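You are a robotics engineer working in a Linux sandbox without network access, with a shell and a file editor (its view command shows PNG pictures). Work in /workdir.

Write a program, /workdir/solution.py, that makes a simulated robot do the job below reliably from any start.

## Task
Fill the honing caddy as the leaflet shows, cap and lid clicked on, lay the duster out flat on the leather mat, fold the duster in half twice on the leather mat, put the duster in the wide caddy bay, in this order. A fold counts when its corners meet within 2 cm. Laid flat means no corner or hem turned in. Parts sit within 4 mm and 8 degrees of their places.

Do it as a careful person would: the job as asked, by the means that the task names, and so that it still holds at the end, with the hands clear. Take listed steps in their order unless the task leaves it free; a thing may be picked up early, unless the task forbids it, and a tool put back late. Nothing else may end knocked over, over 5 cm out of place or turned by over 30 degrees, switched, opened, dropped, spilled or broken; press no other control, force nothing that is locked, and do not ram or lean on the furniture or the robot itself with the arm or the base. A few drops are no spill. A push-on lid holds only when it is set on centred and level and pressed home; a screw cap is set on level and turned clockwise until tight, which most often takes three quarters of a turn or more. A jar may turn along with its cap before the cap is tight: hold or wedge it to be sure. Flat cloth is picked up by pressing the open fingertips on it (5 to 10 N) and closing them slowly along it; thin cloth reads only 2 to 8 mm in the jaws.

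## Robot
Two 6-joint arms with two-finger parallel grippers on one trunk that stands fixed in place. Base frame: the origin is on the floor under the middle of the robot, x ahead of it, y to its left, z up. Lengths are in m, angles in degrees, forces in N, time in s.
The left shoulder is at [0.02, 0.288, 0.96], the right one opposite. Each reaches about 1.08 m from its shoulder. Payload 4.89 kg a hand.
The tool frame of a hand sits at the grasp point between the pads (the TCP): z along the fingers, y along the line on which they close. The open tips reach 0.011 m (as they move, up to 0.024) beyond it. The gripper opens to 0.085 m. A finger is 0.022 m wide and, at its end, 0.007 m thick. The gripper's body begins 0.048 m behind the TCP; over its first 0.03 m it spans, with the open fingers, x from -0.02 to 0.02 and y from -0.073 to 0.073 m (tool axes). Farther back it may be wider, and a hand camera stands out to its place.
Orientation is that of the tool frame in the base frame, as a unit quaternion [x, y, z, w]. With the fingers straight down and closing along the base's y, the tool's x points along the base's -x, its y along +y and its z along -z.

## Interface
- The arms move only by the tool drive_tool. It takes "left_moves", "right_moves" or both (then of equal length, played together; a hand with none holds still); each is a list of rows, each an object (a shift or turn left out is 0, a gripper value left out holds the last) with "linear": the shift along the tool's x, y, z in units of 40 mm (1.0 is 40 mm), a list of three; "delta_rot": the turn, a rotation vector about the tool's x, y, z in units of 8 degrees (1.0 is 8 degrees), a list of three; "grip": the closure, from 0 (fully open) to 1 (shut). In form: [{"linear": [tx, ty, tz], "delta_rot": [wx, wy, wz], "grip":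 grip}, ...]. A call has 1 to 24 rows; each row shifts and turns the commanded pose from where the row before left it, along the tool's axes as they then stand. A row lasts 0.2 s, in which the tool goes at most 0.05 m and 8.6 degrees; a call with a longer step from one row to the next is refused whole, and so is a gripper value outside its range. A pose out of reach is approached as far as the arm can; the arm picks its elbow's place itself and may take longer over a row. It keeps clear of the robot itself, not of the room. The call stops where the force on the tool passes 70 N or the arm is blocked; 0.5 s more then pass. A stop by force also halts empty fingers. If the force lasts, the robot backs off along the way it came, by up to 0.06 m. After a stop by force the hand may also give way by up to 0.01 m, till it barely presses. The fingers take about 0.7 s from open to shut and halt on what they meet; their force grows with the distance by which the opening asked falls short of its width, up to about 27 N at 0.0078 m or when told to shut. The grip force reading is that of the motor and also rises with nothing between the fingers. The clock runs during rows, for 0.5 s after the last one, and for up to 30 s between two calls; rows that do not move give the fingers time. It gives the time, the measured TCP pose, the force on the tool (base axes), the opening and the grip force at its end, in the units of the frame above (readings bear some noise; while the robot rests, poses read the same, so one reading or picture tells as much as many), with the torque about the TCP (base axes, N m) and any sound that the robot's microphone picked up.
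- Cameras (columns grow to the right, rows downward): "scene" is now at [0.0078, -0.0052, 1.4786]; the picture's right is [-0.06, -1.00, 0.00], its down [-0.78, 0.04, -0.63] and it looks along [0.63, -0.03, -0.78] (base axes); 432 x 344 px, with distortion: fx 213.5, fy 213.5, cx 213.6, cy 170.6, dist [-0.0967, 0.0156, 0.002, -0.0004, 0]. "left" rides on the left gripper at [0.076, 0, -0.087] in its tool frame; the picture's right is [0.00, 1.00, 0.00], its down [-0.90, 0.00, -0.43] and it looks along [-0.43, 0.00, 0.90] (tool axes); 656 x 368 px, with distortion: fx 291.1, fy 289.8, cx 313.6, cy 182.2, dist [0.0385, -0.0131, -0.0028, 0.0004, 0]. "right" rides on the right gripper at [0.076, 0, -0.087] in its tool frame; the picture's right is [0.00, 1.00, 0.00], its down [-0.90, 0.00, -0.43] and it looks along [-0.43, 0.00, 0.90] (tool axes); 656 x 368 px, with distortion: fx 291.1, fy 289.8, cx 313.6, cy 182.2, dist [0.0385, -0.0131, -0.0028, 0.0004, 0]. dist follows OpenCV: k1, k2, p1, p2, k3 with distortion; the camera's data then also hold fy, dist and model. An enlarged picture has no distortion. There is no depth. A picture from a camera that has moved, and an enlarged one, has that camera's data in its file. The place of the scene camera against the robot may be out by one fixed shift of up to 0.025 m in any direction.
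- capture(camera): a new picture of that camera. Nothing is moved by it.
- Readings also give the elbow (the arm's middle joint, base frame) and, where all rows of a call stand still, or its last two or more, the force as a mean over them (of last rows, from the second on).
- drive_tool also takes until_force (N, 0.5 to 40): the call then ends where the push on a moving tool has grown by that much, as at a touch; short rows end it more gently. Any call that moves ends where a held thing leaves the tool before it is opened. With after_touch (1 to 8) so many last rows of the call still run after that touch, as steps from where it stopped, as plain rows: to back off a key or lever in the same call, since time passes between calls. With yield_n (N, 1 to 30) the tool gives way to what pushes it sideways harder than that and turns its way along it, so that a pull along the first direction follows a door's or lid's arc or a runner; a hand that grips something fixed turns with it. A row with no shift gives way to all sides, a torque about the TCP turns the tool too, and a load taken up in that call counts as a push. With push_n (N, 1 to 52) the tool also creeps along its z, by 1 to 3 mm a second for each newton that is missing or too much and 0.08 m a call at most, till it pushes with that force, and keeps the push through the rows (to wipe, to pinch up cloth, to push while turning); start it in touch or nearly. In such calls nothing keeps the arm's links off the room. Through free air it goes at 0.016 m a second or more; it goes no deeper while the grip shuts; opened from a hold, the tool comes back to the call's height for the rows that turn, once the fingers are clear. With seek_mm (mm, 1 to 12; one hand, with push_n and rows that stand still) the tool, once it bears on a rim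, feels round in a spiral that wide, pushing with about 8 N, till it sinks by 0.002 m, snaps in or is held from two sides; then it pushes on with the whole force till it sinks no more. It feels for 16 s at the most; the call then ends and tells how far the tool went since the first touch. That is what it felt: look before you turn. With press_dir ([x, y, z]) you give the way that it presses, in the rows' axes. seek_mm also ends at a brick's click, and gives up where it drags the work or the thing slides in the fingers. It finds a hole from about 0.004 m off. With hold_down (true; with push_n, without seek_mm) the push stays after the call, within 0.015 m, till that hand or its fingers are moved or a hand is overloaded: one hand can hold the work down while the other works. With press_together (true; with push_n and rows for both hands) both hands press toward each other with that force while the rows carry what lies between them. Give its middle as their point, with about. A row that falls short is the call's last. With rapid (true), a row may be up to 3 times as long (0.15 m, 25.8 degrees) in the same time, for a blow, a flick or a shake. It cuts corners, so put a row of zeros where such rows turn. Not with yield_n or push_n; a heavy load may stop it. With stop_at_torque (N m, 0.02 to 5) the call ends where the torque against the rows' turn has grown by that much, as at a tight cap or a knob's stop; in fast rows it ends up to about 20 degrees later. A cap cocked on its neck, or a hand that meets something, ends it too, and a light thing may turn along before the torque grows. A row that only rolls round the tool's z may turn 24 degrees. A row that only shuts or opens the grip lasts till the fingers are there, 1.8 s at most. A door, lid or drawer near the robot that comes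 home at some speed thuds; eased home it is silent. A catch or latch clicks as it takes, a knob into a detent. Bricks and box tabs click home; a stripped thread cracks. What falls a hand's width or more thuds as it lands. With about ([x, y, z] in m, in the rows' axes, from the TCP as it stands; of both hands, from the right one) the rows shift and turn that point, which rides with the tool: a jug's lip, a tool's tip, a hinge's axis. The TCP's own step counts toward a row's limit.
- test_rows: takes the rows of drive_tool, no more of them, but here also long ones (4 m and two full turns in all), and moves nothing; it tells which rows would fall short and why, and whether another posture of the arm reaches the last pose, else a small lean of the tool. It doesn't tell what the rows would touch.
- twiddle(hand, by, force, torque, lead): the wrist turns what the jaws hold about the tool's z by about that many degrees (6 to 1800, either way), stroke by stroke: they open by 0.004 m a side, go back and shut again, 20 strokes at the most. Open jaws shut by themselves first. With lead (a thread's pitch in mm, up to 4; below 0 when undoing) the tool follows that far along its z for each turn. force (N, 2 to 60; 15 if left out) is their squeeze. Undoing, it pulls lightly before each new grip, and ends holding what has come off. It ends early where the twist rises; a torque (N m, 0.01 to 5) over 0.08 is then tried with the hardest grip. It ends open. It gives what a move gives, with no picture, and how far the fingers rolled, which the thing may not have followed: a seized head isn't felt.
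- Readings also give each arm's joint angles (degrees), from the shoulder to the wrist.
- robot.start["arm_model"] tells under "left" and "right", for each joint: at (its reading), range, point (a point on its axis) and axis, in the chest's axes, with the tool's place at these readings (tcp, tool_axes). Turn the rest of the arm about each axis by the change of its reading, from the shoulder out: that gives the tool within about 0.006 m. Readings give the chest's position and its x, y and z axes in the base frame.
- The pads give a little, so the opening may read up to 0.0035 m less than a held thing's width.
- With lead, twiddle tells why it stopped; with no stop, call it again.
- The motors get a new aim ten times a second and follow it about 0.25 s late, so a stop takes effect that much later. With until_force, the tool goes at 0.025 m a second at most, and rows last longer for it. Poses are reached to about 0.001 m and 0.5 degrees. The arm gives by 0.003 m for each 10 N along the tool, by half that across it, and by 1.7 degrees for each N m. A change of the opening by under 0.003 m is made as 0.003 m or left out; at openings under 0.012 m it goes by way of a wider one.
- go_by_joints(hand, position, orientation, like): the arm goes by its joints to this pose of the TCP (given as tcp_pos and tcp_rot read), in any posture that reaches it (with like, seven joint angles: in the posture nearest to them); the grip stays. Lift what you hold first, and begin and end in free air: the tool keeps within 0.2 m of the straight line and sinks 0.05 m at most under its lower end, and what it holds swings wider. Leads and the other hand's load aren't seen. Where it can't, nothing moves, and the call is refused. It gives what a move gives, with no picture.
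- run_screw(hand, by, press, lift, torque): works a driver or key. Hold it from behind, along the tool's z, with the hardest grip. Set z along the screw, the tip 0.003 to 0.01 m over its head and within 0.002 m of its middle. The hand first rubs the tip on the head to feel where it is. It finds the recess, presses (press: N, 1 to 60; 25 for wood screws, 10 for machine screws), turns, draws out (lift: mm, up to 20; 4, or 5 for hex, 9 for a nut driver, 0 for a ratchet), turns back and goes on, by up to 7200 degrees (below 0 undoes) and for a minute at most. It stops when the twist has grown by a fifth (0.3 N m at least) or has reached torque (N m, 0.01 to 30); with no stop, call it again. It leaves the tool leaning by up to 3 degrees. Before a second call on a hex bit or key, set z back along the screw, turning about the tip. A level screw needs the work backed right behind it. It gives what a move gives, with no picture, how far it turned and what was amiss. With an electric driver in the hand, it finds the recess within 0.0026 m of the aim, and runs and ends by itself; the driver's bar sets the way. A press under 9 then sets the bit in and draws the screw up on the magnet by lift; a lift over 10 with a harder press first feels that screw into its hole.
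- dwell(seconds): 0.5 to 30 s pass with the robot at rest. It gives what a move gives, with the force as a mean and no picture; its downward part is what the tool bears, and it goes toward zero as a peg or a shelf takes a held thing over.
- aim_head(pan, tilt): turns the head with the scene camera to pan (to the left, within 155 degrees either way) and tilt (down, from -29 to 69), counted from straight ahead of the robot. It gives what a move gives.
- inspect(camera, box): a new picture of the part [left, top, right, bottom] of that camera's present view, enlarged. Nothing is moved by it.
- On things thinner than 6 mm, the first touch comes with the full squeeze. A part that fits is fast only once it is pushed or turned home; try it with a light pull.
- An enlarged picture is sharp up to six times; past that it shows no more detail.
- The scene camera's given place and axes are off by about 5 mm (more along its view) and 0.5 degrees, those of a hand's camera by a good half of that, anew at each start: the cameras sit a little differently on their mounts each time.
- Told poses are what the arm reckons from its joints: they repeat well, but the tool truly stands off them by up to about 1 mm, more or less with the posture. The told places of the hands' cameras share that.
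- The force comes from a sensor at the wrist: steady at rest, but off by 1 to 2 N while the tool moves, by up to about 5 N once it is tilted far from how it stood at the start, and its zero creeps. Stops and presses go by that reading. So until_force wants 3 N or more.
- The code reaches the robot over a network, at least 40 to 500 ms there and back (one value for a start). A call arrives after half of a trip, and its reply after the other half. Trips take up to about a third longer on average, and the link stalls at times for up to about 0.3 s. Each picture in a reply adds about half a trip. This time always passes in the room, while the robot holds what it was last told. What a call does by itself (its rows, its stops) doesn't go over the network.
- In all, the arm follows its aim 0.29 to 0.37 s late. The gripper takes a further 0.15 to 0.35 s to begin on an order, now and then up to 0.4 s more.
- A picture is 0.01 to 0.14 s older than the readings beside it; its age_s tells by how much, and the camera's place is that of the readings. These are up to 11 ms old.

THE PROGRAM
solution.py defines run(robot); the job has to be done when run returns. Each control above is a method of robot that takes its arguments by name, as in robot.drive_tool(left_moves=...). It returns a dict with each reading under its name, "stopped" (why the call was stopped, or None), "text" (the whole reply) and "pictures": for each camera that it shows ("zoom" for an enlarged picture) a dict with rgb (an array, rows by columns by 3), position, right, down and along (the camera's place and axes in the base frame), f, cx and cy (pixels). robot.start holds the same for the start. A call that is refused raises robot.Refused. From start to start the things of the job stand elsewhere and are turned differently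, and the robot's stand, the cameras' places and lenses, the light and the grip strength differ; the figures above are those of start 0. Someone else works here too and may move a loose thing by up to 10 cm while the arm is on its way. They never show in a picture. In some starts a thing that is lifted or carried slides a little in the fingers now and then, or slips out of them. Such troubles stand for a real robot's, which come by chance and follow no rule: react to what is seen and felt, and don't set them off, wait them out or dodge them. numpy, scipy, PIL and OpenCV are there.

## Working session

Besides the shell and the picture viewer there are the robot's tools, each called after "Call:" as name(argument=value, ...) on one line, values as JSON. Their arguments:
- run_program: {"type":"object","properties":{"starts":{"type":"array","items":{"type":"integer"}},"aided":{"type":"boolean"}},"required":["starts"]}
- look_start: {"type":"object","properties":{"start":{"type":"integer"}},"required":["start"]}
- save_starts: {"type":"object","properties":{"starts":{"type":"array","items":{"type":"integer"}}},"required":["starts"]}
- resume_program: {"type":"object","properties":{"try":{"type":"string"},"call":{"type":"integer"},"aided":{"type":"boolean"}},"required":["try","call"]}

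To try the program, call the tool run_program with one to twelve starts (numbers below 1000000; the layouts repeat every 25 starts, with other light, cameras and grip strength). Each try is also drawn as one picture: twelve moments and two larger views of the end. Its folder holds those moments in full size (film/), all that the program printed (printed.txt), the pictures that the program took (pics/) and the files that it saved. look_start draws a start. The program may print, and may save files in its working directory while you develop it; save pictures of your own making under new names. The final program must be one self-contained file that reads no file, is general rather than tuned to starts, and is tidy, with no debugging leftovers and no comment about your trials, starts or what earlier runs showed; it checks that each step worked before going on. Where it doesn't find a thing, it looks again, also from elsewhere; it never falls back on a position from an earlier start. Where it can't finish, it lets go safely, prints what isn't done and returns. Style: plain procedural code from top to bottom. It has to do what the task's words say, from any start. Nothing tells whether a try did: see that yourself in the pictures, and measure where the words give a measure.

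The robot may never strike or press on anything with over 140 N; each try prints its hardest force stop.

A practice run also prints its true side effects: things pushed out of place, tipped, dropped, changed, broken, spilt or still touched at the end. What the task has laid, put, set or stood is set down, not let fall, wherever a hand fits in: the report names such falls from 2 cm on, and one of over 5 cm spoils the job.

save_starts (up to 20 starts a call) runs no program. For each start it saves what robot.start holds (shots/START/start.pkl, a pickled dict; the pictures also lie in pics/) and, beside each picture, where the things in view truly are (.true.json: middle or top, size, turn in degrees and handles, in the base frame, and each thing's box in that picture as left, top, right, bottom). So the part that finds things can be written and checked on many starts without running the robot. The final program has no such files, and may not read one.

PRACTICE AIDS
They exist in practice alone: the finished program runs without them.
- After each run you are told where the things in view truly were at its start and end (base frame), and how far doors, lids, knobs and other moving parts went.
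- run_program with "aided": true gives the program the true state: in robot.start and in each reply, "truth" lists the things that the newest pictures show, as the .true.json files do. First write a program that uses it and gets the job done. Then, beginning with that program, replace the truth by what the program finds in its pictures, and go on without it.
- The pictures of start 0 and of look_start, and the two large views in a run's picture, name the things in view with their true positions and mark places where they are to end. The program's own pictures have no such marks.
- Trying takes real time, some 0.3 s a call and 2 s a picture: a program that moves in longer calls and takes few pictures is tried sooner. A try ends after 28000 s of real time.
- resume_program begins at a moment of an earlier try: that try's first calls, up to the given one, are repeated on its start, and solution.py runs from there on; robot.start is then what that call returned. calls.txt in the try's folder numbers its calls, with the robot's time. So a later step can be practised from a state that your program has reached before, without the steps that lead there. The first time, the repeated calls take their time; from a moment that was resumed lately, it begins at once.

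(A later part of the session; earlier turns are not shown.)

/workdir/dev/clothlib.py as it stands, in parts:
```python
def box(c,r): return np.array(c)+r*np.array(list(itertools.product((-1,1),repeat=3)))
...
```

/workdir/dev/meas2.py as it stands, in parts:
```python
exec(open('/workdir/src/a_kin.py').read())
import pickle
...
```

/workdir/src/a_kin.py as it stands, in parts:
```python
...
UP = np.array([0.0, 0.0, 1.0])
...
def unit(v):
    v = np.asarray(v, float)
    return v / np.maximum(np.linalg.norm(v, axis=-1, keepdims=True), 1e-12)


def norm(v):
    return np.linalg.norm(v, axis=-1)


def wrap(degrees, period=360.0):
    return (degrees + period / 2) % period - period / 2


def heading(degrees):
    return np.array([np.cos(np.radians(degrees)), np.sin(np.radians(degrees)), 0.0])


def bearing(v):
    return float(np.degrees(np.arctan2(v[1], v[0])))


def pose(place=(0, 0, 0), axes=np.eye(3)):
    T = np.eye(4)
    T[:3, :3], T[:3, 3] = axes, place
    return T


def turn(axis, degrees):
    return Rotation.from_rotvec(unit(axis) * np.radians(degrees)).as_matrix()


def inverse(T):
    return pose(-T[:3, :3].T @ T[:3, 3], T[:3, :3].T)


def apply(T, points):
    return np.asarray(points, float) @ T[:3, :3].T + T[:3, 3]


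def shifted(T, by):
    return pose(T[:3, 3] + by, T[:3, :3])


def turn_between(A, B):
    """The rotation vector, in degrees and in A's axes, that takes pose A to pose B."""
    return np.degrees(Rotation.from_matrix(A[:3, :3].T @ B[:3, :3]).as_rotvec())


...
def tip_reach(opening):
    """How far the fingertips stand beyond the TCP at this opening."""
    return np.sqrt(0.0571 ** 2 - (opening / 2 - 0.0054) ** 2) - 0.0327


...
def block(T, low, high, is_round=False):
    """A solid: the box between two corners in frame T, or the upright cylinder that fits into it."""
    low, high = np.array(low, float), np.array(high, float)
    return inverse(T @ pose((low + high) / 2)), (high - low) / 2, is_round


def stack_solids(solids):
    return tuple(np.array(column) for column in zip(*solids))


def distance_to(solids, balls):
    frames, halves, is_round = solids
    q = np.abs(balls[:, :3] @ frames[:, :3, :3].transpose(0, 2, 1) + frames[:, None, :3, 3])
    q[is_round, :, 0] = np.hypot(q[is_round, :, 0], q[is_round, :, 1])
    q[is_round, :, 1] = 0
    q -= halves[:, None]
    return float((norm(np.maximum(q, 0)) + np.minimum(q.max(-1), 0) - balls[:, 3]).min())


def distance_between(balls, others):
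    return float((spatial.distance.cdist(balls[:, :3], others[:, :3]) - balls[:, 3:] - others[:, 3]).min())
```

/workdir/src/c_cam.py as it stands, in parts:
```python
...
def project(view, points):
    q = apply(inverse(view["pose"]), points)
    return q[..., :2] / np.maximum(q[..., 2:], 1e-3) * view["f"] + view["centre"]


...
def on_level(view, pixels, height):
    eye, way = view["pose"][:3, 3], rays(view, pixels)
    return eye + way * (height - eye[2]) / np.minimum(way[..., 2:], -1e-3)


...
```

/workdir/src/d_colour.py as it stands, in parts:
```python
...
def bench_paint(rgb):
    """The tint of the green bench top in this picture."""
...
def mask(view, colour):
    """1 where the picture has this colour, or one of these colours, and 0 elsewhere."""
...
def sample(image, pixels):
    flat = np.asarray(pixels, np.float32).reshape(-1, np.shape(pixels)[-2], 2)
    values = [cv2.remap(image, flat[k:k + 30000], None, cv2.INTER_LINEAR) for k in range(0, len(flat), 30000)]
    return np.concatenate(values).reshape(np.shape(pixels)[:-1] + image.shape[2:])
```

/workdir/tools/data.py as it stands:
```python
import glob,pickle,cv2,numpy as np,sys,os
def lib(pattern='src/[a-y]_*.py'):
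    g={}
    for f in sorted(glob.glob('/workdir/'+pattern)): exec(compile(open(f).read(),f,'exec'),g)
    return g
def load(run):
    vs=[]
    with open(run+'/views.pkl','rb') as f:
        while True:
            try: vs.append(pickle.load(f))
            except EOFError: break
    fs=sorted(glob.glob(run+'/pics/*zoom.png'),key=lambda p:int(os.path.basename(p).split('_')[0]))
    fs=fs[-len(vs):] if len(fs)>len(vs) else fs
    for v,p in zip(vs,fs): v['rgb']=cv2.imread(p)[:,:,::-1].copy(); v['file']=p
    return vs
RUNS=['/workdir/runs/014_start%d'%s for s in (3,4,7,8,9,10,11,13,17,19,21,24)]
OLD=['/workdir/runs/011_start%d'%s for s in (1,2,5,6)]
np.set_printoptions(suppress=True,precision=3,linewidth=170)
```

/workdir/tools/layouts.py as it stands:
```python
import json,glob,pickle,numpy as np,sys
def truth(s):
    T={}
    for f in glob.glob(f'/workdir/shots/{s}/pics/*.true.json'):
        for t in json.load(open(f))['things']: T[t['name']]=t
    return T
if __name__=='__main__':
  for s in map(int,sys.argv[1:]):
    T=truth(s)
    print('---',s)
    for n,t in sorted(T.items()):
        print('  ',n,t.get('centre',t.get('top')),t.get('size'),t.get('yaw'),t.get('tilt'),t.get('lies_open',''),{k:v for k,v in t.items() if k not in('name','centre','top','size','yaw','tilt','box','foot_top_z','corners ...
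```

View /workdir/pics/m1.png

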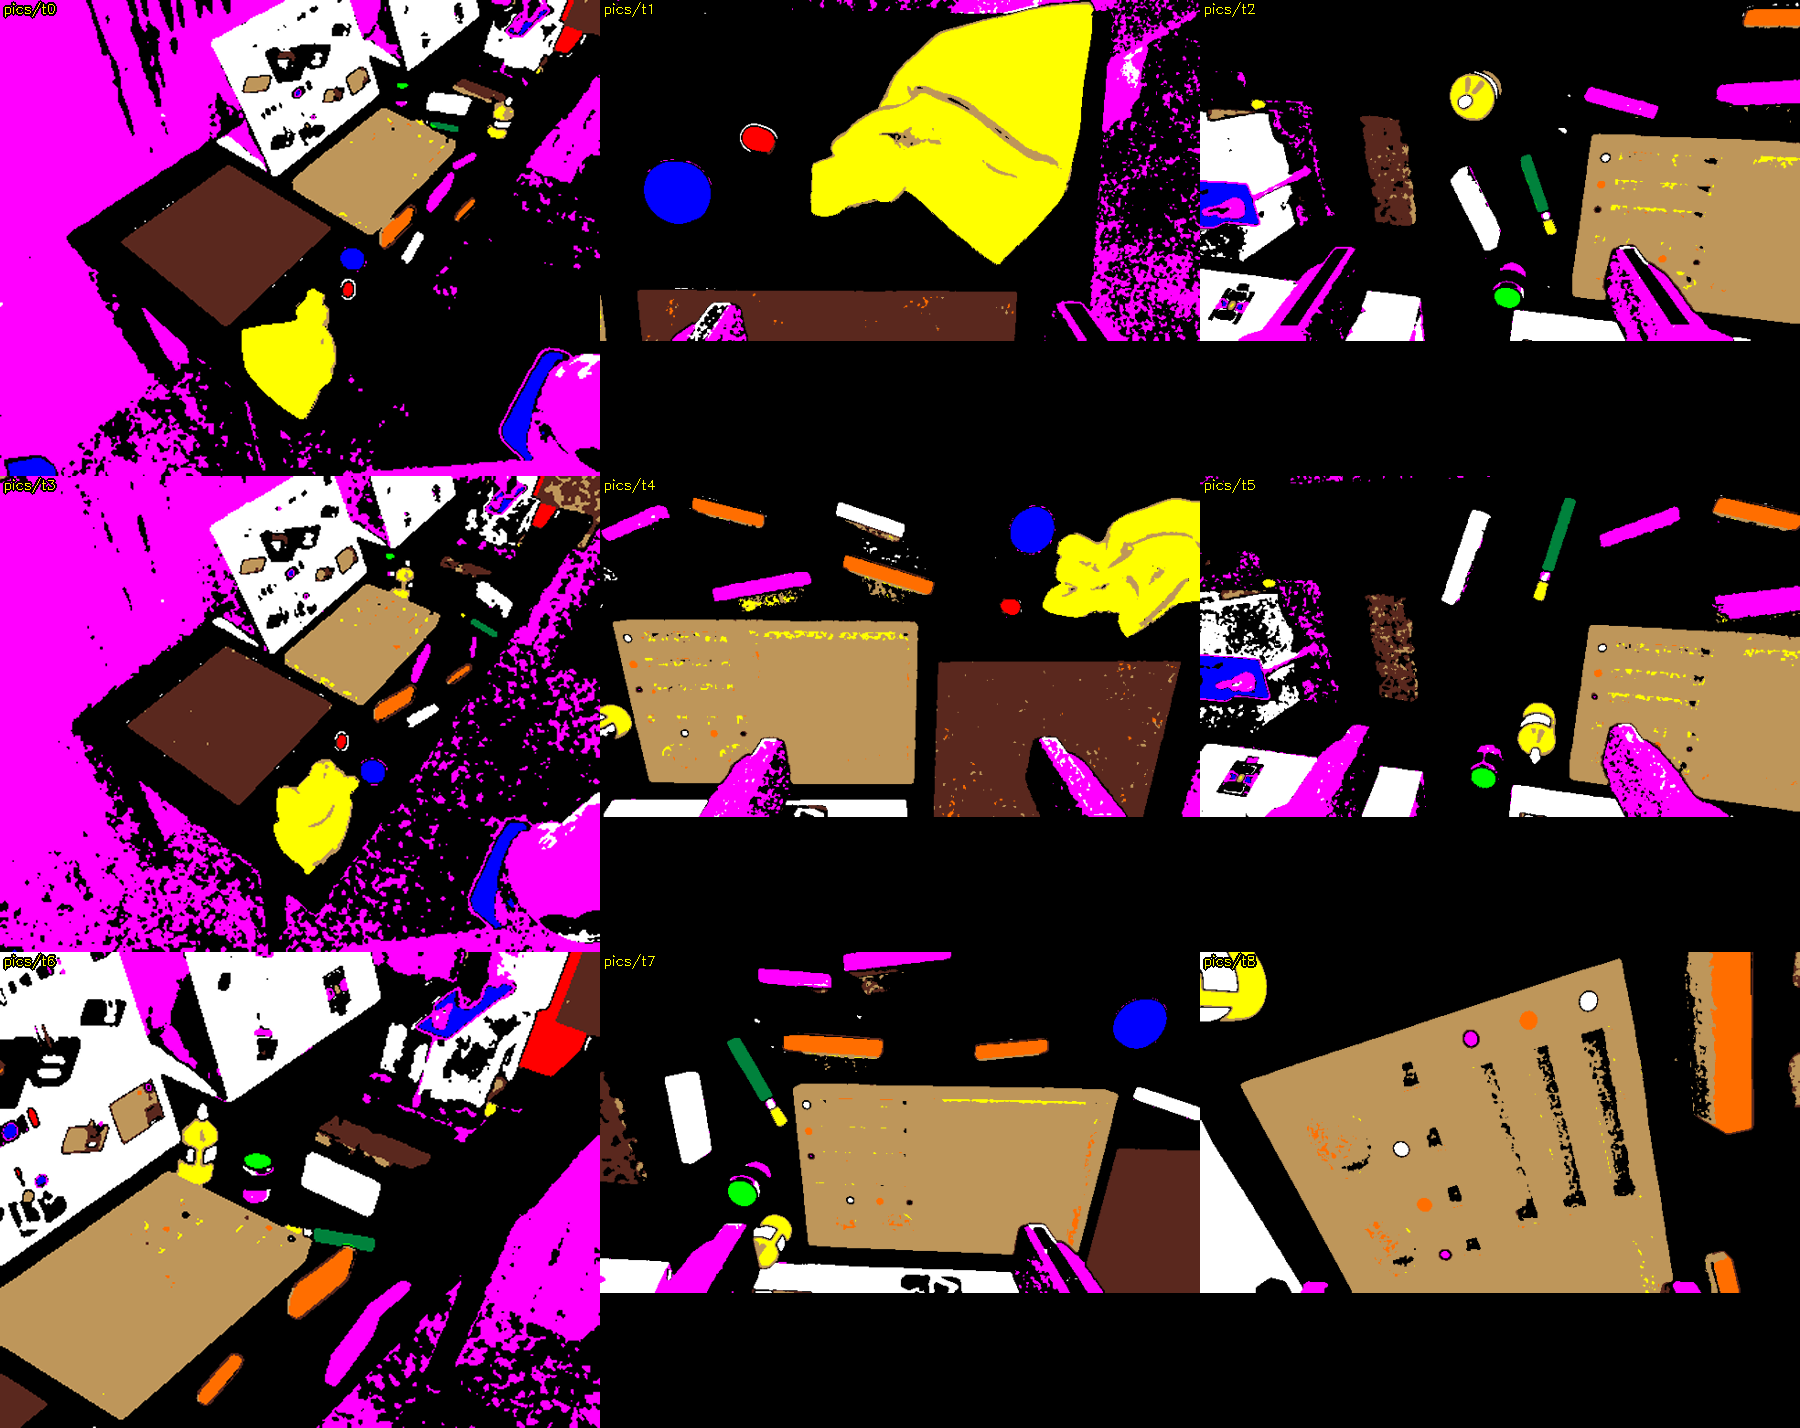

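```bash
cd /workdir && python - <<'EOF'
import re
s=open('src/a_kin.py').read()
old=s[s.index('def distance_to(solids, balls):'):s.index('def distance_between')]
new='''def distances(solids, points):
    """How far each point is from the nearest solid; below zero inside."""
    frames, halves, is_round = solids
    q = np.abs(points @ frames[:, :3, :3].transpose(0, 2, 1) + frames[:, None, :3, 3])
    q[is_round, :, 0] = np.hypot(q[is_round, :, 0], q[is_round, :, 1])
    q[is_round, :, 1] = 0
    q -= halves[:, None]
    return (norm(np.maximum(q, 0)) + np.minimum(q.max(-1), 0)).min(0)


def distance_to(solids, balls):
    return float((distances(solids, balls[:, :3]) - balls[:, 3]).min())


'''
open('src/a_kin.py','w').write(s.replace(old,new))
EOF
cat > src/e_things.py <<'EOF'


# ---------------------------------------------------------------- the things (sizes in mm)

def bar(x, y, low, high):
    return np.array(list(itertools.product((-x, x), (-y, y), (low, high)))) / 1000


def lathe(*rings):
    return np.array([radius * heading(angle) + z * UP for radius, z in rings for angle in range(0, 360, 8)]) / 1000


def shape(kind, pieces, solids):
    """Pieces are convex, coloured and meant for seeing; solids (half x, half y, low, high, round) for keeping clear."""
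    solids = [(x / 1000, y / 1000, low / 1000, high / 1000, is_round) for x, y, low, high, is_round in solids]
    hull = np.vstack([1000 * (lathe((x, low), (x, high)) if is_round else bar(x, y, low, high))
                      for x, y, low, high, is_round in solids])
    return {"kind": kind, "pieces": pieces, "solids": solids, "hull": hull, "round": solids[0][4],
            "height": hull[:, 2].max(), "middle": hull[:, 2].max() / 2 * UP, "span": norm(np.ptp(hull, axis=0))}


GRADES = {"coarse": "grey", "medium": "orange", "fine": "white"}
SHAPES = {
    "mat": shape("mat", [(bar(153, 153, 0, 3), "leather")], [(153, 153, 0, 3, False)]),
    "caddy": shape("caddy", [(bar(175, 105, 0, 30), "wood")], [(175, 105, 0, 30, False)]),
    **{grade + " bench stone": shape("bench stone", [(bar(50, 7, 0, 42), colour)], [(50, 7, 0, 42, False)])
       for grade, colour in GRADES.items()},
    **{grade + " slip stone": shape("slip stone", [(bar(6.5, 6.5, 0, 75), colour)], [(6.5, 6.5, 0, 75, False)])
       for grade, colour in GRADES.items()},
    "brush": shape("brush", [(bar(6.5, 6.5, 0, 75), "green"), (lathe((6.3, 88), (7, 108)), "yellow")],
                   [(6.5, 6.5, 0, 108, False)]),
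    "bottle": shape("bottle", [(lathe((22, 0), (22, 60), (7.7, 76)), "yellow white"),
                               (lathe((5.2, 80), (5.2, 91), (2.2, 100)), "white")],
                    [(22, 22, 0, 62, True), (15, 15, 62, 70, True), (8, 8, 70, 80, True), (5, 5, 80, 100, True)]),
    "pot": shape("pot", [(lathe((18, 47.5)), "paste"), (lathe((22, 0), (22, 22)), "grey")],
                 [(22, 22, 0, 39, True), (20.4, 20.4, 39, 47.5, True)]),
    "cap": shape("cap", [(lathe((9, 0), (9, 21), (7, 28)), "red")], [(9, 9, 0, 28, True)]),
    "lid": shape("lid", [(lathe((23.5, 0), (23.5, 11), (22, 13)), "blue")], [(23.5, 23.5, 0, 13, True)]),
}

# Where each part belongs, in the leaflet's order: what takes it, and the place of its foot there.
SEATS = {
    "coarse bench stone": ("caddy", (97.4, -24.1, 8)),
    "medium bench stone": ("caddy", (97.4, -55.1, 8)),
    "fine bench stone": ("caddy", (97.4, -86.1, 8)),
    "fine slip stone": ("caddy", (116.5, 16.9, 8)),
    "medium slip stone": ("caddy", (79.5, 16.9, 8)),
    "coarse slip stone": ("caddy", (42.5, 16.9, 8)),
    "brush": ("caddy", (153.5, 16.9, 8)),
    "bottle": ("caddy", (56.8, 70.8, 8)),
    "pot": ("caddy", (130.3, 70.8, 8)),
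    "cap": ("bottle", (0, 0, 79.5)),
    "lid": ("pot", (0, 0, 38.5)),
}
DOTS = np.array([(42.5, 34, 30), (79.5, 34, 30), (116.5, 34, 30),
                 (161.4, -24.1, 30), (161.4, -55.1, 30), (161.4, -86.1, 30)]) / 1000
BENCH_HEIGHT = 0.74

# The workplace, from the middle of the mat: along the bench, toward the wall, up (m).
BENCH_TOP = ((-0.22, -0.345, -0.1), (1.3, 0.26, 0))
FREE_TOP = ((-0.22, -0.345, 0), (0.88, 0.2, 0))
FURNITURE = [BENCH_TOP, ((-1, 0.27, -1), (2, 0.5, 1.5)), ((-1, 0.22, 0.45), (2, 0.5, 0.58)),
             ((0.17, 0.04, 0), (1.3, 0.26, 0.07)), ((0.17, 0.075, 0), (1.3, 0.26, 0.14)),
             ((0.17, 0.11, 0), (1.3, 0.26, 0.21)), ((0.17, 0.145, 0), (1.3, 0.26, 0.28)),
             ((0.755, -0.245, 0), (0.815, -0.085, 0.022)), ((0.88, -0.3, 0), (1.3, 0.26, 0.35))]


def solids_of(name, T):
    return [block(T, (-x, -y, low), (x, y, high), is_round) for x, y, low, high, is_round in SHAPES[name]["solids"]]


def things_as_solids(job, ignore=()):
    return [solid for name, T in job["things"].items() if name not in ignore for solid in solids_of(name, T)]


def obstacles(job, ignore=()):
    room = [block(job["bench"], low, high) for low, high in FURNITURE]
    return stack_solids(room + things_as_solids(job, ignore) + ([] if "duster" in ignore else job["heap"]))


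def within(T, box, points, spare=0.0):
    q = apply(inverse(T), points)[..., :2]
    return np.all((q > np.array(box[0][:2]) - spare) & (q < np.array(box[1][:2]) + spare), axis=-1)


def resting(name, axes, spot):
    """The pose of a thing with these axes that lies on the spot with its middle above it."""
    middle, low = axes @ SHAPES[name]["middle"], (SHAPES[name]["hull"] @ axes[2]).min()
    return pose(np.array(spot) - [middle[0], middle[1], low], axes)


def ways_to_lie(name):
    """The ways a thing can lie on a level top, the usual one first."""
    upright, over, side, end = np.eye(3), turn([1, 0, 0], 180), turn([1, 0, 0], 90), turn([0, 1, 0], 90)
    return {"bench stone": [upright, side, end], "slip stone": [side, upright], "brush": [side, upright],
            "bottle": [upright, side], "pot": [upright, side], "cap": [upright, side],
            }.get(SHAPES[name]["kind"], [upright])
EOF
cat > src/f_see.py <<'EOF'


# ---------------------------------------------------------------- finding things in pictures

def clear_area(view):
    """1 where the hand's own fingers don't cover the picture."""
    if "clear" not in view:
        view["clear"] = np.pad(np.ones(np.array(view["rgb"].shape[:2]) - 8, np.float32), 4)
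        if view["camera"] != "scene":
            T, opening = view["hands"][view["camera"]]
            half, tip = opening / 2, tip_reach(opening)
            finger = np.array([(x, half + y, tip - z) for z, wide, out in ((0, 0.0115, 0.008), (0.007, 0.0115, 0.014), (0.06, 0.014, 0.026))
                               for x in (-wide, wide) for y in (0, out)])
            for side in (1, -1):
                ring = cv2.convexHull(project(view, apply(T, finger * [1, side, 1])).astype(np.int32))
                cv2.fillConvexPoly(view["clear"], ring, 0)
                cv2.polylines(view["clear"], [ring], True, 0, int(0.02 * view["f"]))
    return view["clear"]


def pixel_size(view, points):
    return ((points - view["pose"][:3, 3]) @ view["pose"][:3, 2]) / view["f"]


def in_sight(view, points, solids):
    toward = unit(view["pose"][:3, 3] - points)
    along = points[:, None] + np.arange(0.002, 0.13, 0.007)[:, None] * toward[:, None]
    hidden = (distances(solids, along.reshape(-1, 3)).reshape(len(points), -1) < -0.0008).any(1)
    return ~hidden & (sample(clear_area(view), project(view, points)) > 0.99)


def outline(view, corners, count):
    """Points along the silhouette of a convex body, and the way out of it in the picture."""
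    pixels = project(view, corners)
    ring = cv2.convexHull(pixels.astype(np.float32), returnPoints=False)[:, 0]
    ring = np.append(ring, ring[0])
    sides = np.diff(pixels[ring], axis=0)
    marks = np.concatenate([[0], np.cumsum(norm(sides) + 1e-6)])
    at = np.interp((np.arange(count) + 0.5) / count * marks[-1], marks, np.arange(len(ring)))
    k = at.astype(int)
    return corners[ring[k]] + (at % 1)[:, None] * np.diff(corners[ring], axis=0)[k], unit(sides[k, ::-1] * [1, -1])


def find_edges(view, pixels, normals, colour, reach):
    """How many pixels along each normal the colour ends, and how clear that edge is (0 to 1)."""
    offsets = np.arange(-int(reach) - 7, int(reach) + 8)
    lines = np.array([(pixels + side * normals[:, ::-1] * [1, -1])[:, None] + offsets[:, None] * normals[:, None]
                      for side in (-1.5, 0, 1.5)])
    inside = sample(mask(view, colour), lines).mean(0)
    change = ndimage.correlate1d(inside, np.array([1, 1, 1, 0.5, 0, -0.5, -1, -1, -1]) / 3.5, axis=1, mode="nearest")
    change *= ndimage.minimum_filter1d(sample(clear_area(view), lines[1]), 5, axis=1)
    slope = norm(ndimage.gaussian_filter1d(sample(view["rgb"], lines).mean(0), 1.0, axis=1, order=1))
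    found = offsets[np.argmax(change * (1 - 0.4 * (offsets / offsets[-1]) ** 2), axis=1)].astype(float)
    for width in (3.5, 2.5):
        weights = slope ** 4 * np.clip(width - np.abs(offsets - found[:, None]), 0, 1) + 1e-12
        found = weights @ offsets / weights.sum(1)
    return found, (change.max(1) > 0.5) * np.clip(weights.max(1) ** 0.25 / 6, 0, 1)


def nudged(T, middle, axes, twist):
    spin = Rotation.from_rotvec(axes @ np.radians(twist[3:])).as_matrix()
    return pose(middle + axes @ twist[:3] + spin @ (T[:3, 3] - middle), spin @ T[:3, :3])


def settle(misses, slack, rounds=6):
    """The twist within its slack that best zeroes misses(twist), which gives misses and their weights."""
    slack, twist = np.array(slack, float), np.zeros(len(slack))
    free = np.flatnonzero(slack)
    first, weights = misses(twist)
    slopes = np.array([(misses(0.01 * slack * np.eye(len(slack))[k])[0] - first) * 100 for k in free]).T
    step = np.zeros(len(free))
    for scale in np.geomspace(max(2.0, np.abs(first[weights > 0]).max(initial=0)), 2.0, rounds):
        trust = weights / (1 + ((first + slopes @ step) / scale) ** 2)
        step = np.linalg.solve(slopes.T * trust @ slopes + np.eye(len(free)), -slopes.T * trust @ first)
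    twist[free] = step * slack[free]
    return twist


def fit(job, views, name, T, slack, reach, axes=np.eye(3)):
    """Moves a thing till its outline lies on the edges in the pictures.

    Gives the pose, the share of its visible outline that matches, and how much outline was visible."""
    others = things_as_solids(job, [name])
    for share in (1, 0.5, 0.2, 0):
        solids, marks = stack_solids(others + solids_of(name, T)), []
        for view, (corners, colour) in itertools.product(views, SHAPES[name]["pieces"]):
            size = pixel_size(view, apply(T, corners.mean(0)))
            if size * view["f"] < 0.04:
                continue
            points, normals = outline(view, apply(T, corners), 64 if corners is SHAPES[name]["pieces"][0][0] else 24)
            seen = in_sight(view, points, solids)
            if seen.sum() > 3:
                points, normals, pixels = points[seen], normals[seen], project(view, points[seen])
                found, clear = find_edges(view, pixels, normals, colour, max(share * reach, 0.002) / size)
                lit = np.where(points[:, 2] < BENCH_HEIGHT + 0.005, 0.4, 1.0)
                marks.append((view, points, normals, pixels + found[:, None] * normals, clear * lit, max(0.5, 0.0003 / size)))
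        if not marks:
            return T, 0.0, 0.0
        middle = apply(T, SHAPES[name]["middle"])

        def misses(twist):
            move = nudged(np.eye(4), middle, axes, twist)
            return (np.concatenate([((project(view, apply(move, points)) - edges) * normals).sum(1) / blur
                                    for view, points, normals, edges, _, blur in marks]),
                    np.concatenate([mark[4] for mark in marks]))

        twist = settle(misses, slack)
        T = nudged(T, middle, axes, twist)
    left, weights = misses(twist)
    return T, float(np.mean((np.abs(left) < 4) & (weights > 0))), len(left) / 64


def guesses(job, view, name, axes, level):
    """Poses at which the thing's silhouette would cover a patch of its colour, each with a score."""
    corners, colour = SHAPES[name]["pieces"][0]
    seen = mask(view, colour) * clear_area(view)
    patches, count = ndimage.label(cv2.medianBlur(seen, 5) > 0)
    lying = resting(name, axes, level * UP)
    key, margin = apply(lying, corners.mean(0)), max(0.003, 0.035 * SHAPES[name]["span"])
    yaws = [0] if SHAPES[name]["round"] and abs(axes[2, 2]) > 0.9 else range(0, 360, 10)
    seen = cv2.GaussianBlur(seen, (0, 0), 1.5)
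    found = []
    for label in np.flatnonzero(np.bincount(patches.ravel())[1:] > 25) + 1:
        patch = np.argwhere(patches == label)[:, ::-1]
        spot = on_level(view, patch.mean(0), key[2])
        size = pixel_size(view, spot)
        if len(patch) * size ** 2 < (0.13 * SHAPES[name]["span"]) ** 2:
            continue
        patch = patch[np.all(patch % max(1, int(np.sqrt(len(patch) / 250))) == 0, axis=1)]
        if "bench" in job:
            patch = patch[within(job["bench"], FREE_TOP, on_level(view, patch, key[2]))]
        for yaw in yaws if len(patch) else ():
            T = pose(spot, turn(UP, yaw)) @ shifted(lying, -key)
            points, normals = outline(view, apply(T, corners), 40)
            ring = patch[:, None] + project(view, points) - project(view, spot)
            scores = (sample(seen, ring - margin / size * normals) - 0.7 * sample(seen, ring + margin / size * normals)).mean(1)
            found.append((scores.max(), shifted(T, on_level(view, patch[scores.argmax()], key[2]) - spot)))
    return found


def search(job, views, name, ways=1, levels=(BENCH_HEIGHT,)):
    """The pose of a thing that may be anywhere in these pictures, or None."""
    found = [guess for view in views for axes in ways_to_lie(name)[:ways] for level in levels
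             for guess in guesses(job, view, name, axes, level)]
    tried, best, best_merit = [], None, 0.1
    for score, T in sorted(found, key=lambda guess: -guess[0]):
        if score < 0.35 or len(tried) == 8:
            break
        if any(norm(T[:3, 3] - other_T[:3, 3]) < 0.025 and norm(turn_between(T, other_T)) < 35 for other_T in tried):
            continue
        tried.append(T)
        T, match, seen = fit(job, views, name, T, [0.02, 0.02, 0, 0, 0, 15], 0.005 + 0.06 * SHAPES[name]["span"])
        merit = (match - 0.5) * np.sqrt(seen)
        if merit > best_merit:
            best, best_merit = T, merit
    return best


def find_dots(job, view, caddy, reach):
    """The caddy's coloured dots that show in the picture: their numbers and their pixels."""
    places = apply(caddy, DOTS)
    steps = np.arange(-reach - 0.007, reach + 0.0071, 0.0004)
    grid = np.stack([*np.meshgrid(steps, steps), np.zeros((len(steps),) * 2)], -1)
    radii = norm(np.stack(np.meshgrid(*[np.arange(-17, 18) * 0.4] * 2), -1))
    disc, ring = (radii < 3.3) / (radii < 3.3).sum(), (abs(radii - 6.3) < 0.6) / (abs(radii - 6.3) < 0.6).sum()
    numbers, pixels = [], []
    for k in np.flatnonzero(in_sight(view, places, stack_solids(things_as_solids(job, ["caddy"]) + solids_of("caddy", caddy)))):
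        patch = project(view, places[k] + grid)
        colour = list(GRADES.values())[k % 3]
        dot = sample(mask(view, "orange") if colour == "orange" else 1 - mask(view, "wood yellow orange"), patch)
        clear = sample(clear_area(view), patch)
        scores = cv2.filter2D(dot * clear, -1, disc) - cv2.filter2D(np.maximum(dot, 1 - clear), -1, ring)
        scores[norm(grid) > reach] = 0
        if scores.max() < 0.8:
            continue
        centre = places[k] + grid[np.unravel_index(scores.argmax(), scores.shape)]
        rim = np.array([heading(angle) for angle in range(0, 360, 15)])
        spokes = np.arange(0.002, 0.0071, 0.0002)
        for _ in range(3):
            colours = sample(view["rgb"], project(view, centre + rim[:, None] * spokes[:, None]))
            slope = norm(ndimage.gaussian_filter1d(colours, 2.0, axis=1, order=1, mode="nearest")) ** 3 + 1e-9
            centre = centre + 2 * np.mean(rim * (slope @ spokes / slope.sum(1))[:, None], axis=0)
        numbers.append(k)
        pixels.append(project(view, centre))
    return numbers, np.reshape(pixels, (-1, 2))
EOF
cat > dev/t_see.py <<'EOF'
import sys,time; sys.path.insert(0,'tools')
from data import *
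from layouts import truth
globals().update(lib())
NAMES={'brush':'brass wire brush','bottle':'honing oil bottle','pot':'polishing paste pot','cap':'nozzle cap','lid':'paste pot lid','caddy':'honing caddy','mat':'leather mat'}
def prep(run):
    vs=load(run); T=dict(truth(int(run.split('start')[1]))); T.update(vs[10]['truth'])
    for k,v in enumerate(vs): v['paint']=bench_paint(vs[0 if k<2 else 5]['rgb'])
    for v in vs: v['rgb']=v['rgb'].astype(np.float32)
    return vs,T
def err(name,P,T):
    if P is None: return 'NONE'
    t=T[NAMES.get(name,name)]; return '%+.1f,%+.1f'%tuple((apply(P,SHAPES[name]['middle'])-t.get('centre',t.get('top')))[:2]*1000)
if __name__=='__main__':
  for run in RUNS+OLD[1:2]:
    vs,T=prep(run); job={'things':{}}; t=time.time()
    M=search(job,vs[:1],'mat'); out=[err('mat',M,T),round(wrap(bearing(M[:,0]),90),1)]
    M=search(job,vs[2:3],'mat'); out+=[err('mat',M,T),round(wrap(bearing(M[:,0]),90),1)]
    job['bench']=pose(M[:3,3],turn(UP,wrap(bearing(M[:,0])+45,90)-45))
    for n in list(SHAPES)[1:]:
        P=search(job,vs[3:7],n)
        if P is None: out.append(n+' NONE'); continue
        _,m,s=fit(job,vs[3:7],n,P,[.01,.01,0,0,0,5],0.003); job['things'][n]=P
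        out.append('%s %s %.2f/%.1f'%(n[:1]+n.split()[-2 if ' ' in n else 0][:2],err(n,P,T),m,s))
    print(run[-7:],*out,round(time.time()-t,1),sep=' | ')
EOF
python dev/t_see.py
```

```text
Traceback (most recent call last):
  File "/workdir/dev/t_see.py", line 18, in <module>
    M=search(job,vs[2:3],'mat'); out+=[err('mat',M,T),round(wrap(bearing(M[:,0]),90),1)]
                                                                         ~^^^^^
TypeError: 'NoneType' object is not subscriptable
```

```bash
cd /workdir && cat > /tmp/d.py <<'EOF'
import sys; sys.path.insert(0,'dev')
from t_see import *
vs,T=prep(RUNS[0]); job={'things':{}}
g=sorted(guesses(job,vs[2],'mat',np.eye(3),.74),key=lambda g:-g[0])
for s,P in g[:3]:
    print(s,P[:3,3],bearing(P[:,0])); P,m,n=fit(job,vs[2:3],'mat',P,[.02,.02,0,0,0,15],.03); print(P[:3,3],bearing(P[:,0]),m,n)
print(T['leather mat'],vs[2]['f'])
EOF
python /tmp/d.py; cat dev/meas1.py | head -60
```

```text
0.78240407 [0.72  0.152 0.74 ] 40.0
[0.719 0.162 0.74 ] 44.7426151312464 0.546875 1.0
0.78240407 [0.72  0.152 0.74 ] 130.0
[0.719 0.162 0.74 ] 134.74261513124608 0.546875 1.0
0.78240407 [0.72  0.152 0.74 ] -140.0
[0.719 0.162 0.74 ] -135.2573848687536 0.546875 1.0
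{'name': 'leather mat', 'top': [0.721, 0.163, 0.743], 'size': [0.306, 0.306], 'yaw': -45.0} 368.0
exec(open('/workdir/src/a_kin.py').read())
import pickle
np.set_printoptions(suppress=True,precision=4,linewidth=160)
def campose(p): return pose(p['position'],Rotation.from_matrix(np.c_[p['right'],p['down'],p['along']]).as_matrix())
for s in (0,1,2,3,4,25,26):
    d=pickle.load(open(f'/workdir/shots/{s}/start.pkl','rb'))
    h='right';p=d['pictures'][h]
    T=pose(d[h+'_tcp_pos'],Rotation.from_quat(d[h+'_tcp_rot']).as_matrix())
    M=inverse(T)@campose(p); print(s,M[:3,3],M[:3,2],M[:3,0],p['f'],p['cx'],p['cy'],d['pictures']['left']['f'],d['pictures']['scene']['position'],d['pictures']['scene']['f'])
S=pickle.load(open('/workdir/runs/006_start0/S.pkl','rb'))
def proj(p,P,D=np.eye(4)):
    q=apply(inverse(campose(p)@D),P); return q[...,:2]/q[...,2:]*p['f']+[p['cx'],p['cy']]
def back(p,uv,z,D=np.eye(4)):
    T=campose(p)@D; d=T[:3,:3]@[(uv[0]-p['cx'])/p['f'],(uv[1]-p['cy'])/p['f'],1]; return T[:3,3]+d*(z-T[2,3])/d[2]
obs={1:[(187,37),(197,99),(207,153),(291,236),(348,233),(406,231)],2:[(841,316),(895,314),(949,312),(1054,236),(1057,166),(1061,85)],3:[(1750,310),(1757,270),(1764,226),(1698,128),(1630,128),(1562,128)],
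4:[(515,378),(442,385),(370,393),(258,511),(271,583),(283,645)],5:[(759,450),(771,495),(781,536),(852,601),(896,600),(940,598)],6:[(1458,433),(1477,489),(1493,534),(1597,597),(1663,596),(1731,595)]}
O=[]
for k,pts in obs.items():
    p=S['caddy%d'%k]; im=p['rgb'].astype(np.float32)
    for j,(u,v) in enumerate(pts):
        u-=656*((k-1)%3); v-=373*((k-1)//3)
        if v<15: continue
        w=im[v-15:v+16,u-15:u+16]; c=w[13:18,13:18].mean((0,1)); d=norm(w-c); bg=np.median(np.r_[d[0],d[-1]])
        m=ndimage.label(d<bg/2)[0]; m=m==m[15,15]; cy,cx=ndimage.center_of_mass(m)
        O.append((p,j,np.array([u-15+cx,v-15+cy])))
C=pose([0.845,-0.231,0.77],turn(UP,-42))
X0=np.array([np.mean([back(p,uv,0.77) for p,j,uv in O if j==i],0) for i in range(6)])
def D(x): return pose(x[:3],Rotation.from_rotvec(x[3:6]).as_matrix())
def res(x):
    X=np.c_[x[7:].reshape(6,2),np.full(6,x[6])]
    return np.r_[np.concatenate([proj(p,X[j],D(x))-uv for p,j,uv in O]),x[:3]/0.003*.5,x[3:6]/0.005*.5]
r=optimize.least_squares(res,np.r_[np.zeros(6),0.77,X0[:,:2].ravel()])
print(r.x[:3]*1000,np.degrees(r.x[3:6]),r.x[6],np.sqrt(np.mean(r.fun**2)), np.sqrt(np.diag(np.linalg.inv(r.jac.T@r.jac)))[:7]*1000)
X=np.c_[r.x[7:].reshape(6,2),np.full(6,r.x[6])]
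print(apply(inverse(C),X)*1000)
pickle.dump(D(r.x),open('/workdir/dev/D0.pkl','wb'))
g=np.stack(np.meshgrid(np.arange(-20,190,0.25),np.arange(115,-115,-0.25)),-1)/1000
P=apply(C,np.concatenate([g,np.full(g.shape[:2]+(1,),r.x[6]-0.77)],-1))
ims=[]
for k in(2,3):
    p=S['caddy%d'%k]; uv=proj(p,P,D(r.x)).astype(np.float32)
    im=cv2.remap(p['rgb'][...,::-1].copy(),uv,None,cv2.INTER_CUBIC)
    for x in range(-20,190,10):
        cv2.putText(im,str(x),((x+20)*4-10,12),0,0.4,(0,255,255),1)
        for y in range(-110,115,10):
            cv2.circle(im,((x+20)*4,(115-y)*4),1,(255,255,0),-1)
            if x==-20: cv2.putText(im,str(y),(2,(115-y)*4+4),0,0.4,(0,255,255),1)
    ims.append(im)
cv2.imwrite('/workdir/pics/m1.png',np.hstack(ims))
```

```bash
cd /workdir && python - <<'EOF'
s=open('src/f_see.py').read()
s=s.replace('''                marks.append((view, points, normals, pixels + found[:, None] * normals, clear * lit, max(0.5, 0.0003 / size)))
''','''                blur = max(0.5, 0.003 * max(0.1, SHAPES[name]["span"]) / size)
                marks.append((view, points, normals, pixels + found[:, None] * normals, clear * lit, blur))
''')
s+='''

def caddy_by_dots(job, view, caddy, slack, reach):
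    """The caddy's pose refined by its dots, and how many of them were seen."""
    numbers, pixels = find_dots(job, view, caddy, reach)
    if not numbers:
        return caddy, 0
    middle, blur = apply(caddy, DOTS.mean(0)), max(0.3, 0.00015 / pixel_size(view, apply(caddy, DOTS[numbers[0]])))

    def misses(twist):
        seen = project(view, apply(nudged(caddy, middle, np.eye(3), twist), DOTS[numbers]))
        return (seen - pixels).ravel() / blur, np.ones(pixels.size)

    twist = settle(misses, slack)
    return nudged(caddy, middle, np.eye(3), twist), int((norm(misses(twist)[0].reshape(-1, 2)) < 5).sum())


def mount_error_from(job, views):
    """How the camera truly sits on the hand, from pictures of the caddy's dots taken from several sides."""
    caddy = job["things"]["caddy"]
    sightings = [(view, *find_dots(job, view, caddy, 0.013)) for view in views]

    def misses(twist):
        error, dots = nudged(np.eye(4), 0, np.eye(3), twist[:6]), apply(nudged(caddy, caddy[:3, 3], np.eye(3), twist[6:12]), DOTS)
        found = [project(dict(view, pose=view["told"] @ error @ nudged(np.eye(4), 0, np.eye(3), play)), dots[numbers]) - pixels
                 for (view, numbers, pixels), play in zip(sightings, twist[12:].reshape(-1, 6))]
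        return np.vstack(found).ravel() / 0.25, np.ones(np.vstack(found).size)

    twist = settle(misses, [0.003] * 3 + [0.3] * 3 + [0.01, 0.01, 0.0003, 0, 0, 2] + ([0.0004] * 3 + [0.04] * 3) * len(views))
    return nudged(np.eye(4), 0, np.eye(3), twist[:6]), nudged(caddy, caddy[:3, 3], np.eye(3), twist[6:12])
'''
open('src/f_see.py','w').write(s)
s=open('dev/t_see.py').read()
s=s[:s.index("if __name__")]+'''
def setup(run):
    vs,T=prep(run); job={'things':{},'heap':[]}
    M=search(job,vs[:1],'mat'); out=[err('mat',M,T),round(wrap(bearing(M[:,0])+45,90),1)]
    job['bench']=pose(M[:3,3],turn(UP,wrap(bearing(M[:,0])+45,90)-45))
    C=search(job,vs[:1],'caddy'); out+=[err('caddy',C,T)]
    C=search(job,vs[4:7],'caddy'); out+=[err('caddy',C,T)]
    (C,n),(_,n2)=sorted([caddy_by_dots(job,vs[5],C@pose(axes=turn(UP,a)),[.01,.01,0,0,0,2],.01) for a in(0,180)],key=lambda c:-c[1])
    job['things']['caddy']=C; out+=[n,n2,[len(find_dots(job,v,C,.013)[0]) for v in vs[4:11]]]
    E,C=mount_error_from(job,vs[4:11]); job['things']['caddy']=C; job['E']=E
    for v in vs[2:11]: v['pose']=v['told']@E; v.pop('clear',None)
    M=search(job,vs[2:3],'mat'); out+=[err('caddy',C,T),round(wrap(bearing(C[:,0])-T['honing caddy']['yaw']),1),err('mat',M,T),round(wrap(bearing(M[:,0])+45,90),2),(E[:3,3]*1000).round(1),turn_between(np.eye(4),E).round(2)]
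    job['bench']=pose(M[:3,3],turn(UP,wrap(bearing(M[:,0])+45,90)-45))
    return job,vs,T,out
if __name__=='__main__':
  for run in RUNS+OLD[1:2]:
    t=time.time(); job,vs,T,out=setup(run); print(run[-7:],*out,round(time.time()-t,1)); out=[]
    for n in list(SHAPES)[2:]:
        P=search(job,vs[3:7],n)
        if P is None: out.append(n+' NONE'); continue
        _,m,s=fit(job,vs[3:7],n,P,[.01,.01,0,0,0,5],0.003); job['things'][n]=P
        out.append('%s %.2f'%(err(n,P,T),m))
    print('    ',*out,round(time.time()-t,1),sep='|')
'''
open('dev/t_see.py','w').write(s)
EOF
python dev/t_see.py
```

```text
_start3 -6.9,+7.9 0.6 -5.6,+17.6 +0.6,+0.8 5 0 [3, 5, 3, 6, 6, 6, 6] -0.7,+0.1 -0.0 -1.2,-1.5 0.04 [-2.1 -0.5  1.5] [ 0.07  0.23 -0.18] 1.3
    |-0.9,-1.1 0.94|-1.2,-1.0 0.95|-1.1,-1.1 0.99|-69.6,+105.1 0.97|-1.5,-1.0 0.77|-0.7,-1.1 0.95|-0.9,-0.8 0.91|-0.9,-1.5 0.79|-0.0,-0.3 0.89|-1.3,-0.9 1.00|-1.1,-0.5 0.90|6.9
_start4 -3.6,+10.7 0.1 -0.7,+12.3 -4.2,-3.7 6 0 [5, 6, 4, 6, 6, 6, 6] -0.9,+0.2 -0.4 -1.7,-1.1 -0.09 [-1.   3.7  0.2] [-0.13  0.12 -0.01] 1.7
    |-0.6,-0.7 0.84|-0.9,-1.0 0.95|-1.0,-1.3 0.96|+0.4,-0.4 0.77|-0.5,-0.3 0.78|-0.5,-0.9 0.77|-0.1,-0.8 0.97|-0.4,+0.1 0.74|-0.4,-0.6 0.92|-0.4,-0.4 0.97|-0.1,+0.4 0.90|5.6
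_start7 -1.8,-7.0 -0.1 +0.7,-8.5 -1.7,-1.3 6 0 [5, 6, 4, 6, 6, 6, 6] -0.3,+0.4 0.1 -1.8,-1.6 0.12 [0.8 3.4 3.7] [ 0.16 -0.17  0.05] 1.3
    |+0.4,-0.6 0.77|-0.6,-0.6 0.98|-0.5,+0.1 0.99|-121.6,+94.9 0.98|-38.9,+146.3 0.82|-0.6,-1.5 0.96|+0.6,-0.7 0.84|+0.3,-0.3 0.75|+0.7,+1.3 0.82|-0.3,-0.2 0.95|-0.2,-0.2 0.92|5.0
_start8 -6.4,-3.8 -0.0 -5.0,+6.9 +1.7,+1.8 6 0 [5, 6, 4, 6, 6, 6, 6] +0.3,+0.6 0.1 +0.1,+0.0 -0.06 [-1.7 -1.5 -2. ] [ 0.02  0.15 -0.02] 1.3
    |+0.8,+0.5 0.79|+1.0,-0.2 0.83|+274.4,+249.3 0.77|+0.5,-0.1 0.92|+0.8,+0.3 0.78|+1.5,+0.1 0.95|+1.0,-0.4 0.83|+0.5,-0.4 0.85|+1.2,-0.5 0.89|+1.5,-0.3 0.92|+1.5,+0.0 0.84|5.3
_start9 +23.5,+7.6 0.1 +39.7,+10.0 -3.3,-4.5 6 0 [6, 6, 4, 6, 6, 6, 6] -0.7,+0.9 -0.4 -1.6,+0.0 0.03 [ 0.5  3.4 -0.5] [-0.24  0.14 -0.08] 1.3
    |-0.5,+0.9 0.91|-0.7,+0.6 0.97|+303.8,+236.7 0.72|-0.5,+0.2 0.85|-0.5,+0.3 0.91|-0.9,+0.6 0.88|-0.8,+0.7 0.98|+0.2,+0.6 0.92|+0.1,+1.1 0.84|-1.4,+0.7 0.92|-0.5,+1.2 0.89|5.4
start10 -6.9,+13.0 0.3 -2.8,+18.2 +3.4,-5.5 6 0 [5, 6, 3, 6, 6, 6, 6] -1.4,-0.1 -0.2 -1.2,-1.0 0.06 [-0.1 -3.7 -0.5] [-0.51  0.73  0.15] 1.4
    |-0.3,-0.1 0.77|-0.9,-1.0 0.96|-1.0,-1.4 0.97|-0.0,-0.3 0.77|-1.1,-1.0 0.89|-1.2,-1.3 0.77|-0.3,-0.3 0.91|-0.0,-0.3 0.92|-0.2,-1.6 0.83|-0.8,-1.4 0.90|-0.8,-1.2 0.92|5.3
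start11 +5.0,-0.5 0.3 +14.3,+2.0 -1.2,+0.2 5 0 [4, 5, 4, 6, 6, 6, 6] -1.9,+1.7 0.7 -2.3,+0.1 -0.09 [ 2.7 -0.6  4. ] [-0.18 -0.23  0.04] 1.4
    |-0.4,+0.3 0.75|-1.0,+1.2 0.95|-1.5,+1.7 0.97|-0.6,+1.9 0.83|-0.7,+1.4 0.80|-1.5,+1.0 0.95|+0.0,+2.3 0.98|-0.9,+1.5 0.84|-0.8,+2.3 0.91|-1.1,+0.5 0.99|-1.2,+0.8 0.89|4.9
start13 -11.4,-1.9 0.6 -14.0,+4.6 -2.8,+1.9 6 0 [5, 6, 4, 6, 6, 6, 6] +0.1,+1.1 0.3 -0.5,+0.3 0.01 [-2.7  1.1 -2.6] [-0.02  0.03  0.29] 1.4
    |+0.6,+0.1 0.92|+0.6,+0.4 0.76|+162.1,+320.8 0.82|-61.2,+153.9 0.96|+0.3,+0.8 0.66|+508.1,+22.1 0.93|+0.6,+0.3 0.88|+1.1,+0.4 0.80|+0.6,+0.6 0.85|+0.6,+0.8 0.91|+0.4,+0.8 0.81|4.9
start17 -2.1,+8.8 -0.0 -0.7,+13.0 -2.1,-2.0 6 0 [5, 6, 4, 6, 6, 6, 6] -1.1,+1.4 0.4 -1.7,-0.1 -0.09 [-0.1  1.8  0.7] [-0.16  0.15 -0.07] 1.3
    |-1.4,+0.1 0.93|-1.7,-0.1 0.85|+49.6,+246.1 0.85|+6.7,+50.0 0.98|-1.2,+0.4 0.79|+547.5,-12.5 0.93|-1.6,+0.7 0.87|-1.4,+0.1 0.78|-1.3,+0.5 0.80|-0.9,+0.6 0.94|-1.5,+0.3 0.82|5.5
start19 -18.3,-2.8 0.4 -20.9,+3.0 +4.4,-1.2 5 0 [4, 6, 3, 6, 6, 6, 6] -0.2,-0.8 0.4 -0.8,-1.8 0.09 [-0.9 -1.1  6.5] [ 0.14  0.4  -0.13] 1.6
    |+1.0,-0.8 0.98|+0.4,-1.3 0.90|+0.2,-1.1 0.99|+1.1,-0.4 0.73|+0.0,-1.1 0.91|-0.1,-1.8 0.95|+0.9,-0.7 0.89|-0.1,-0.7 0.80|+0.4,-0.9 0.90|+0.8,-0.6 0.96|+0.5,-0.6 0.84|5.9
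start21 +0.8,-1.8 0.1 +4.7,+8.2 -0.7,+1.6 6 0 [5, 6, 3, 6, 6, 6, 6] -0.4,+0.8 0.5 -0.8,-0.6 -0.07 [-0.2  1.  -4.7] [ 0.18 -0.02  0.19] 1.6
    |-0.9,+0.2 0.87|-0.7,-0.0 0.97|-1.0,+0.1 0.81|-0.6,+0.1 0.75|-1.0,-0.2 0.75|-0.4,-0.1 0.94|-0.3,+0.2 0.82|-0.5,+0.4 0.90|+0.0,+0.5 0.85|-0.2,+0.5 1.00|-0.4,+1.0 0.91|6.3
start24 -1.1,+16.9 0.3 -2.8,+21.2 +3.4,-3.4 5 0 [4, 6, 4, 6, 6, 6, 6] -1.9,+0.6 0.1 -1.6,-1.5 0.09 [ 1.5 -1.8  7.6] [-0.13  0.53 -0.09] 1.4
    |coarse bench stone NONE|-1.4,-0.4 0.95|-1.4,-0.4 1.00|-0.3,-0.0 0.85|-1.3,-0.7 0.95|-1.9,-0.0 0.95|-0.6,-0.6 0.94|-1.2,-0.1 0.83|-1.4,-0.1 0.83|-1.0,-1.2 0.94|-0.8,-0.9 0.88|5.5
_start2 -12.9,+5.0 -0.2 -35.4,+35.5 +2.2,+1.2 4 0 [6, 4, 1, 6, 6, 6, 6] +1.5,+1.8 1.6 -1.7,+0.3 1.15 [-1.  -1.4 -0.9] [ 0.19  0.54 -0.85] 1.6
    |coarse bench stone NONE|medium bench stone NONE|fine bench stone NONE|-63.0,+154.5 0.65|medium slip stone NONE|+567.9,-171.0 0.69|+1.5,+1.9 0.68|+2.0,+2.8 0.70|+3.4,+1.6 0.61|cap NONE|-0.5,-3.6 0.73|4.2
```

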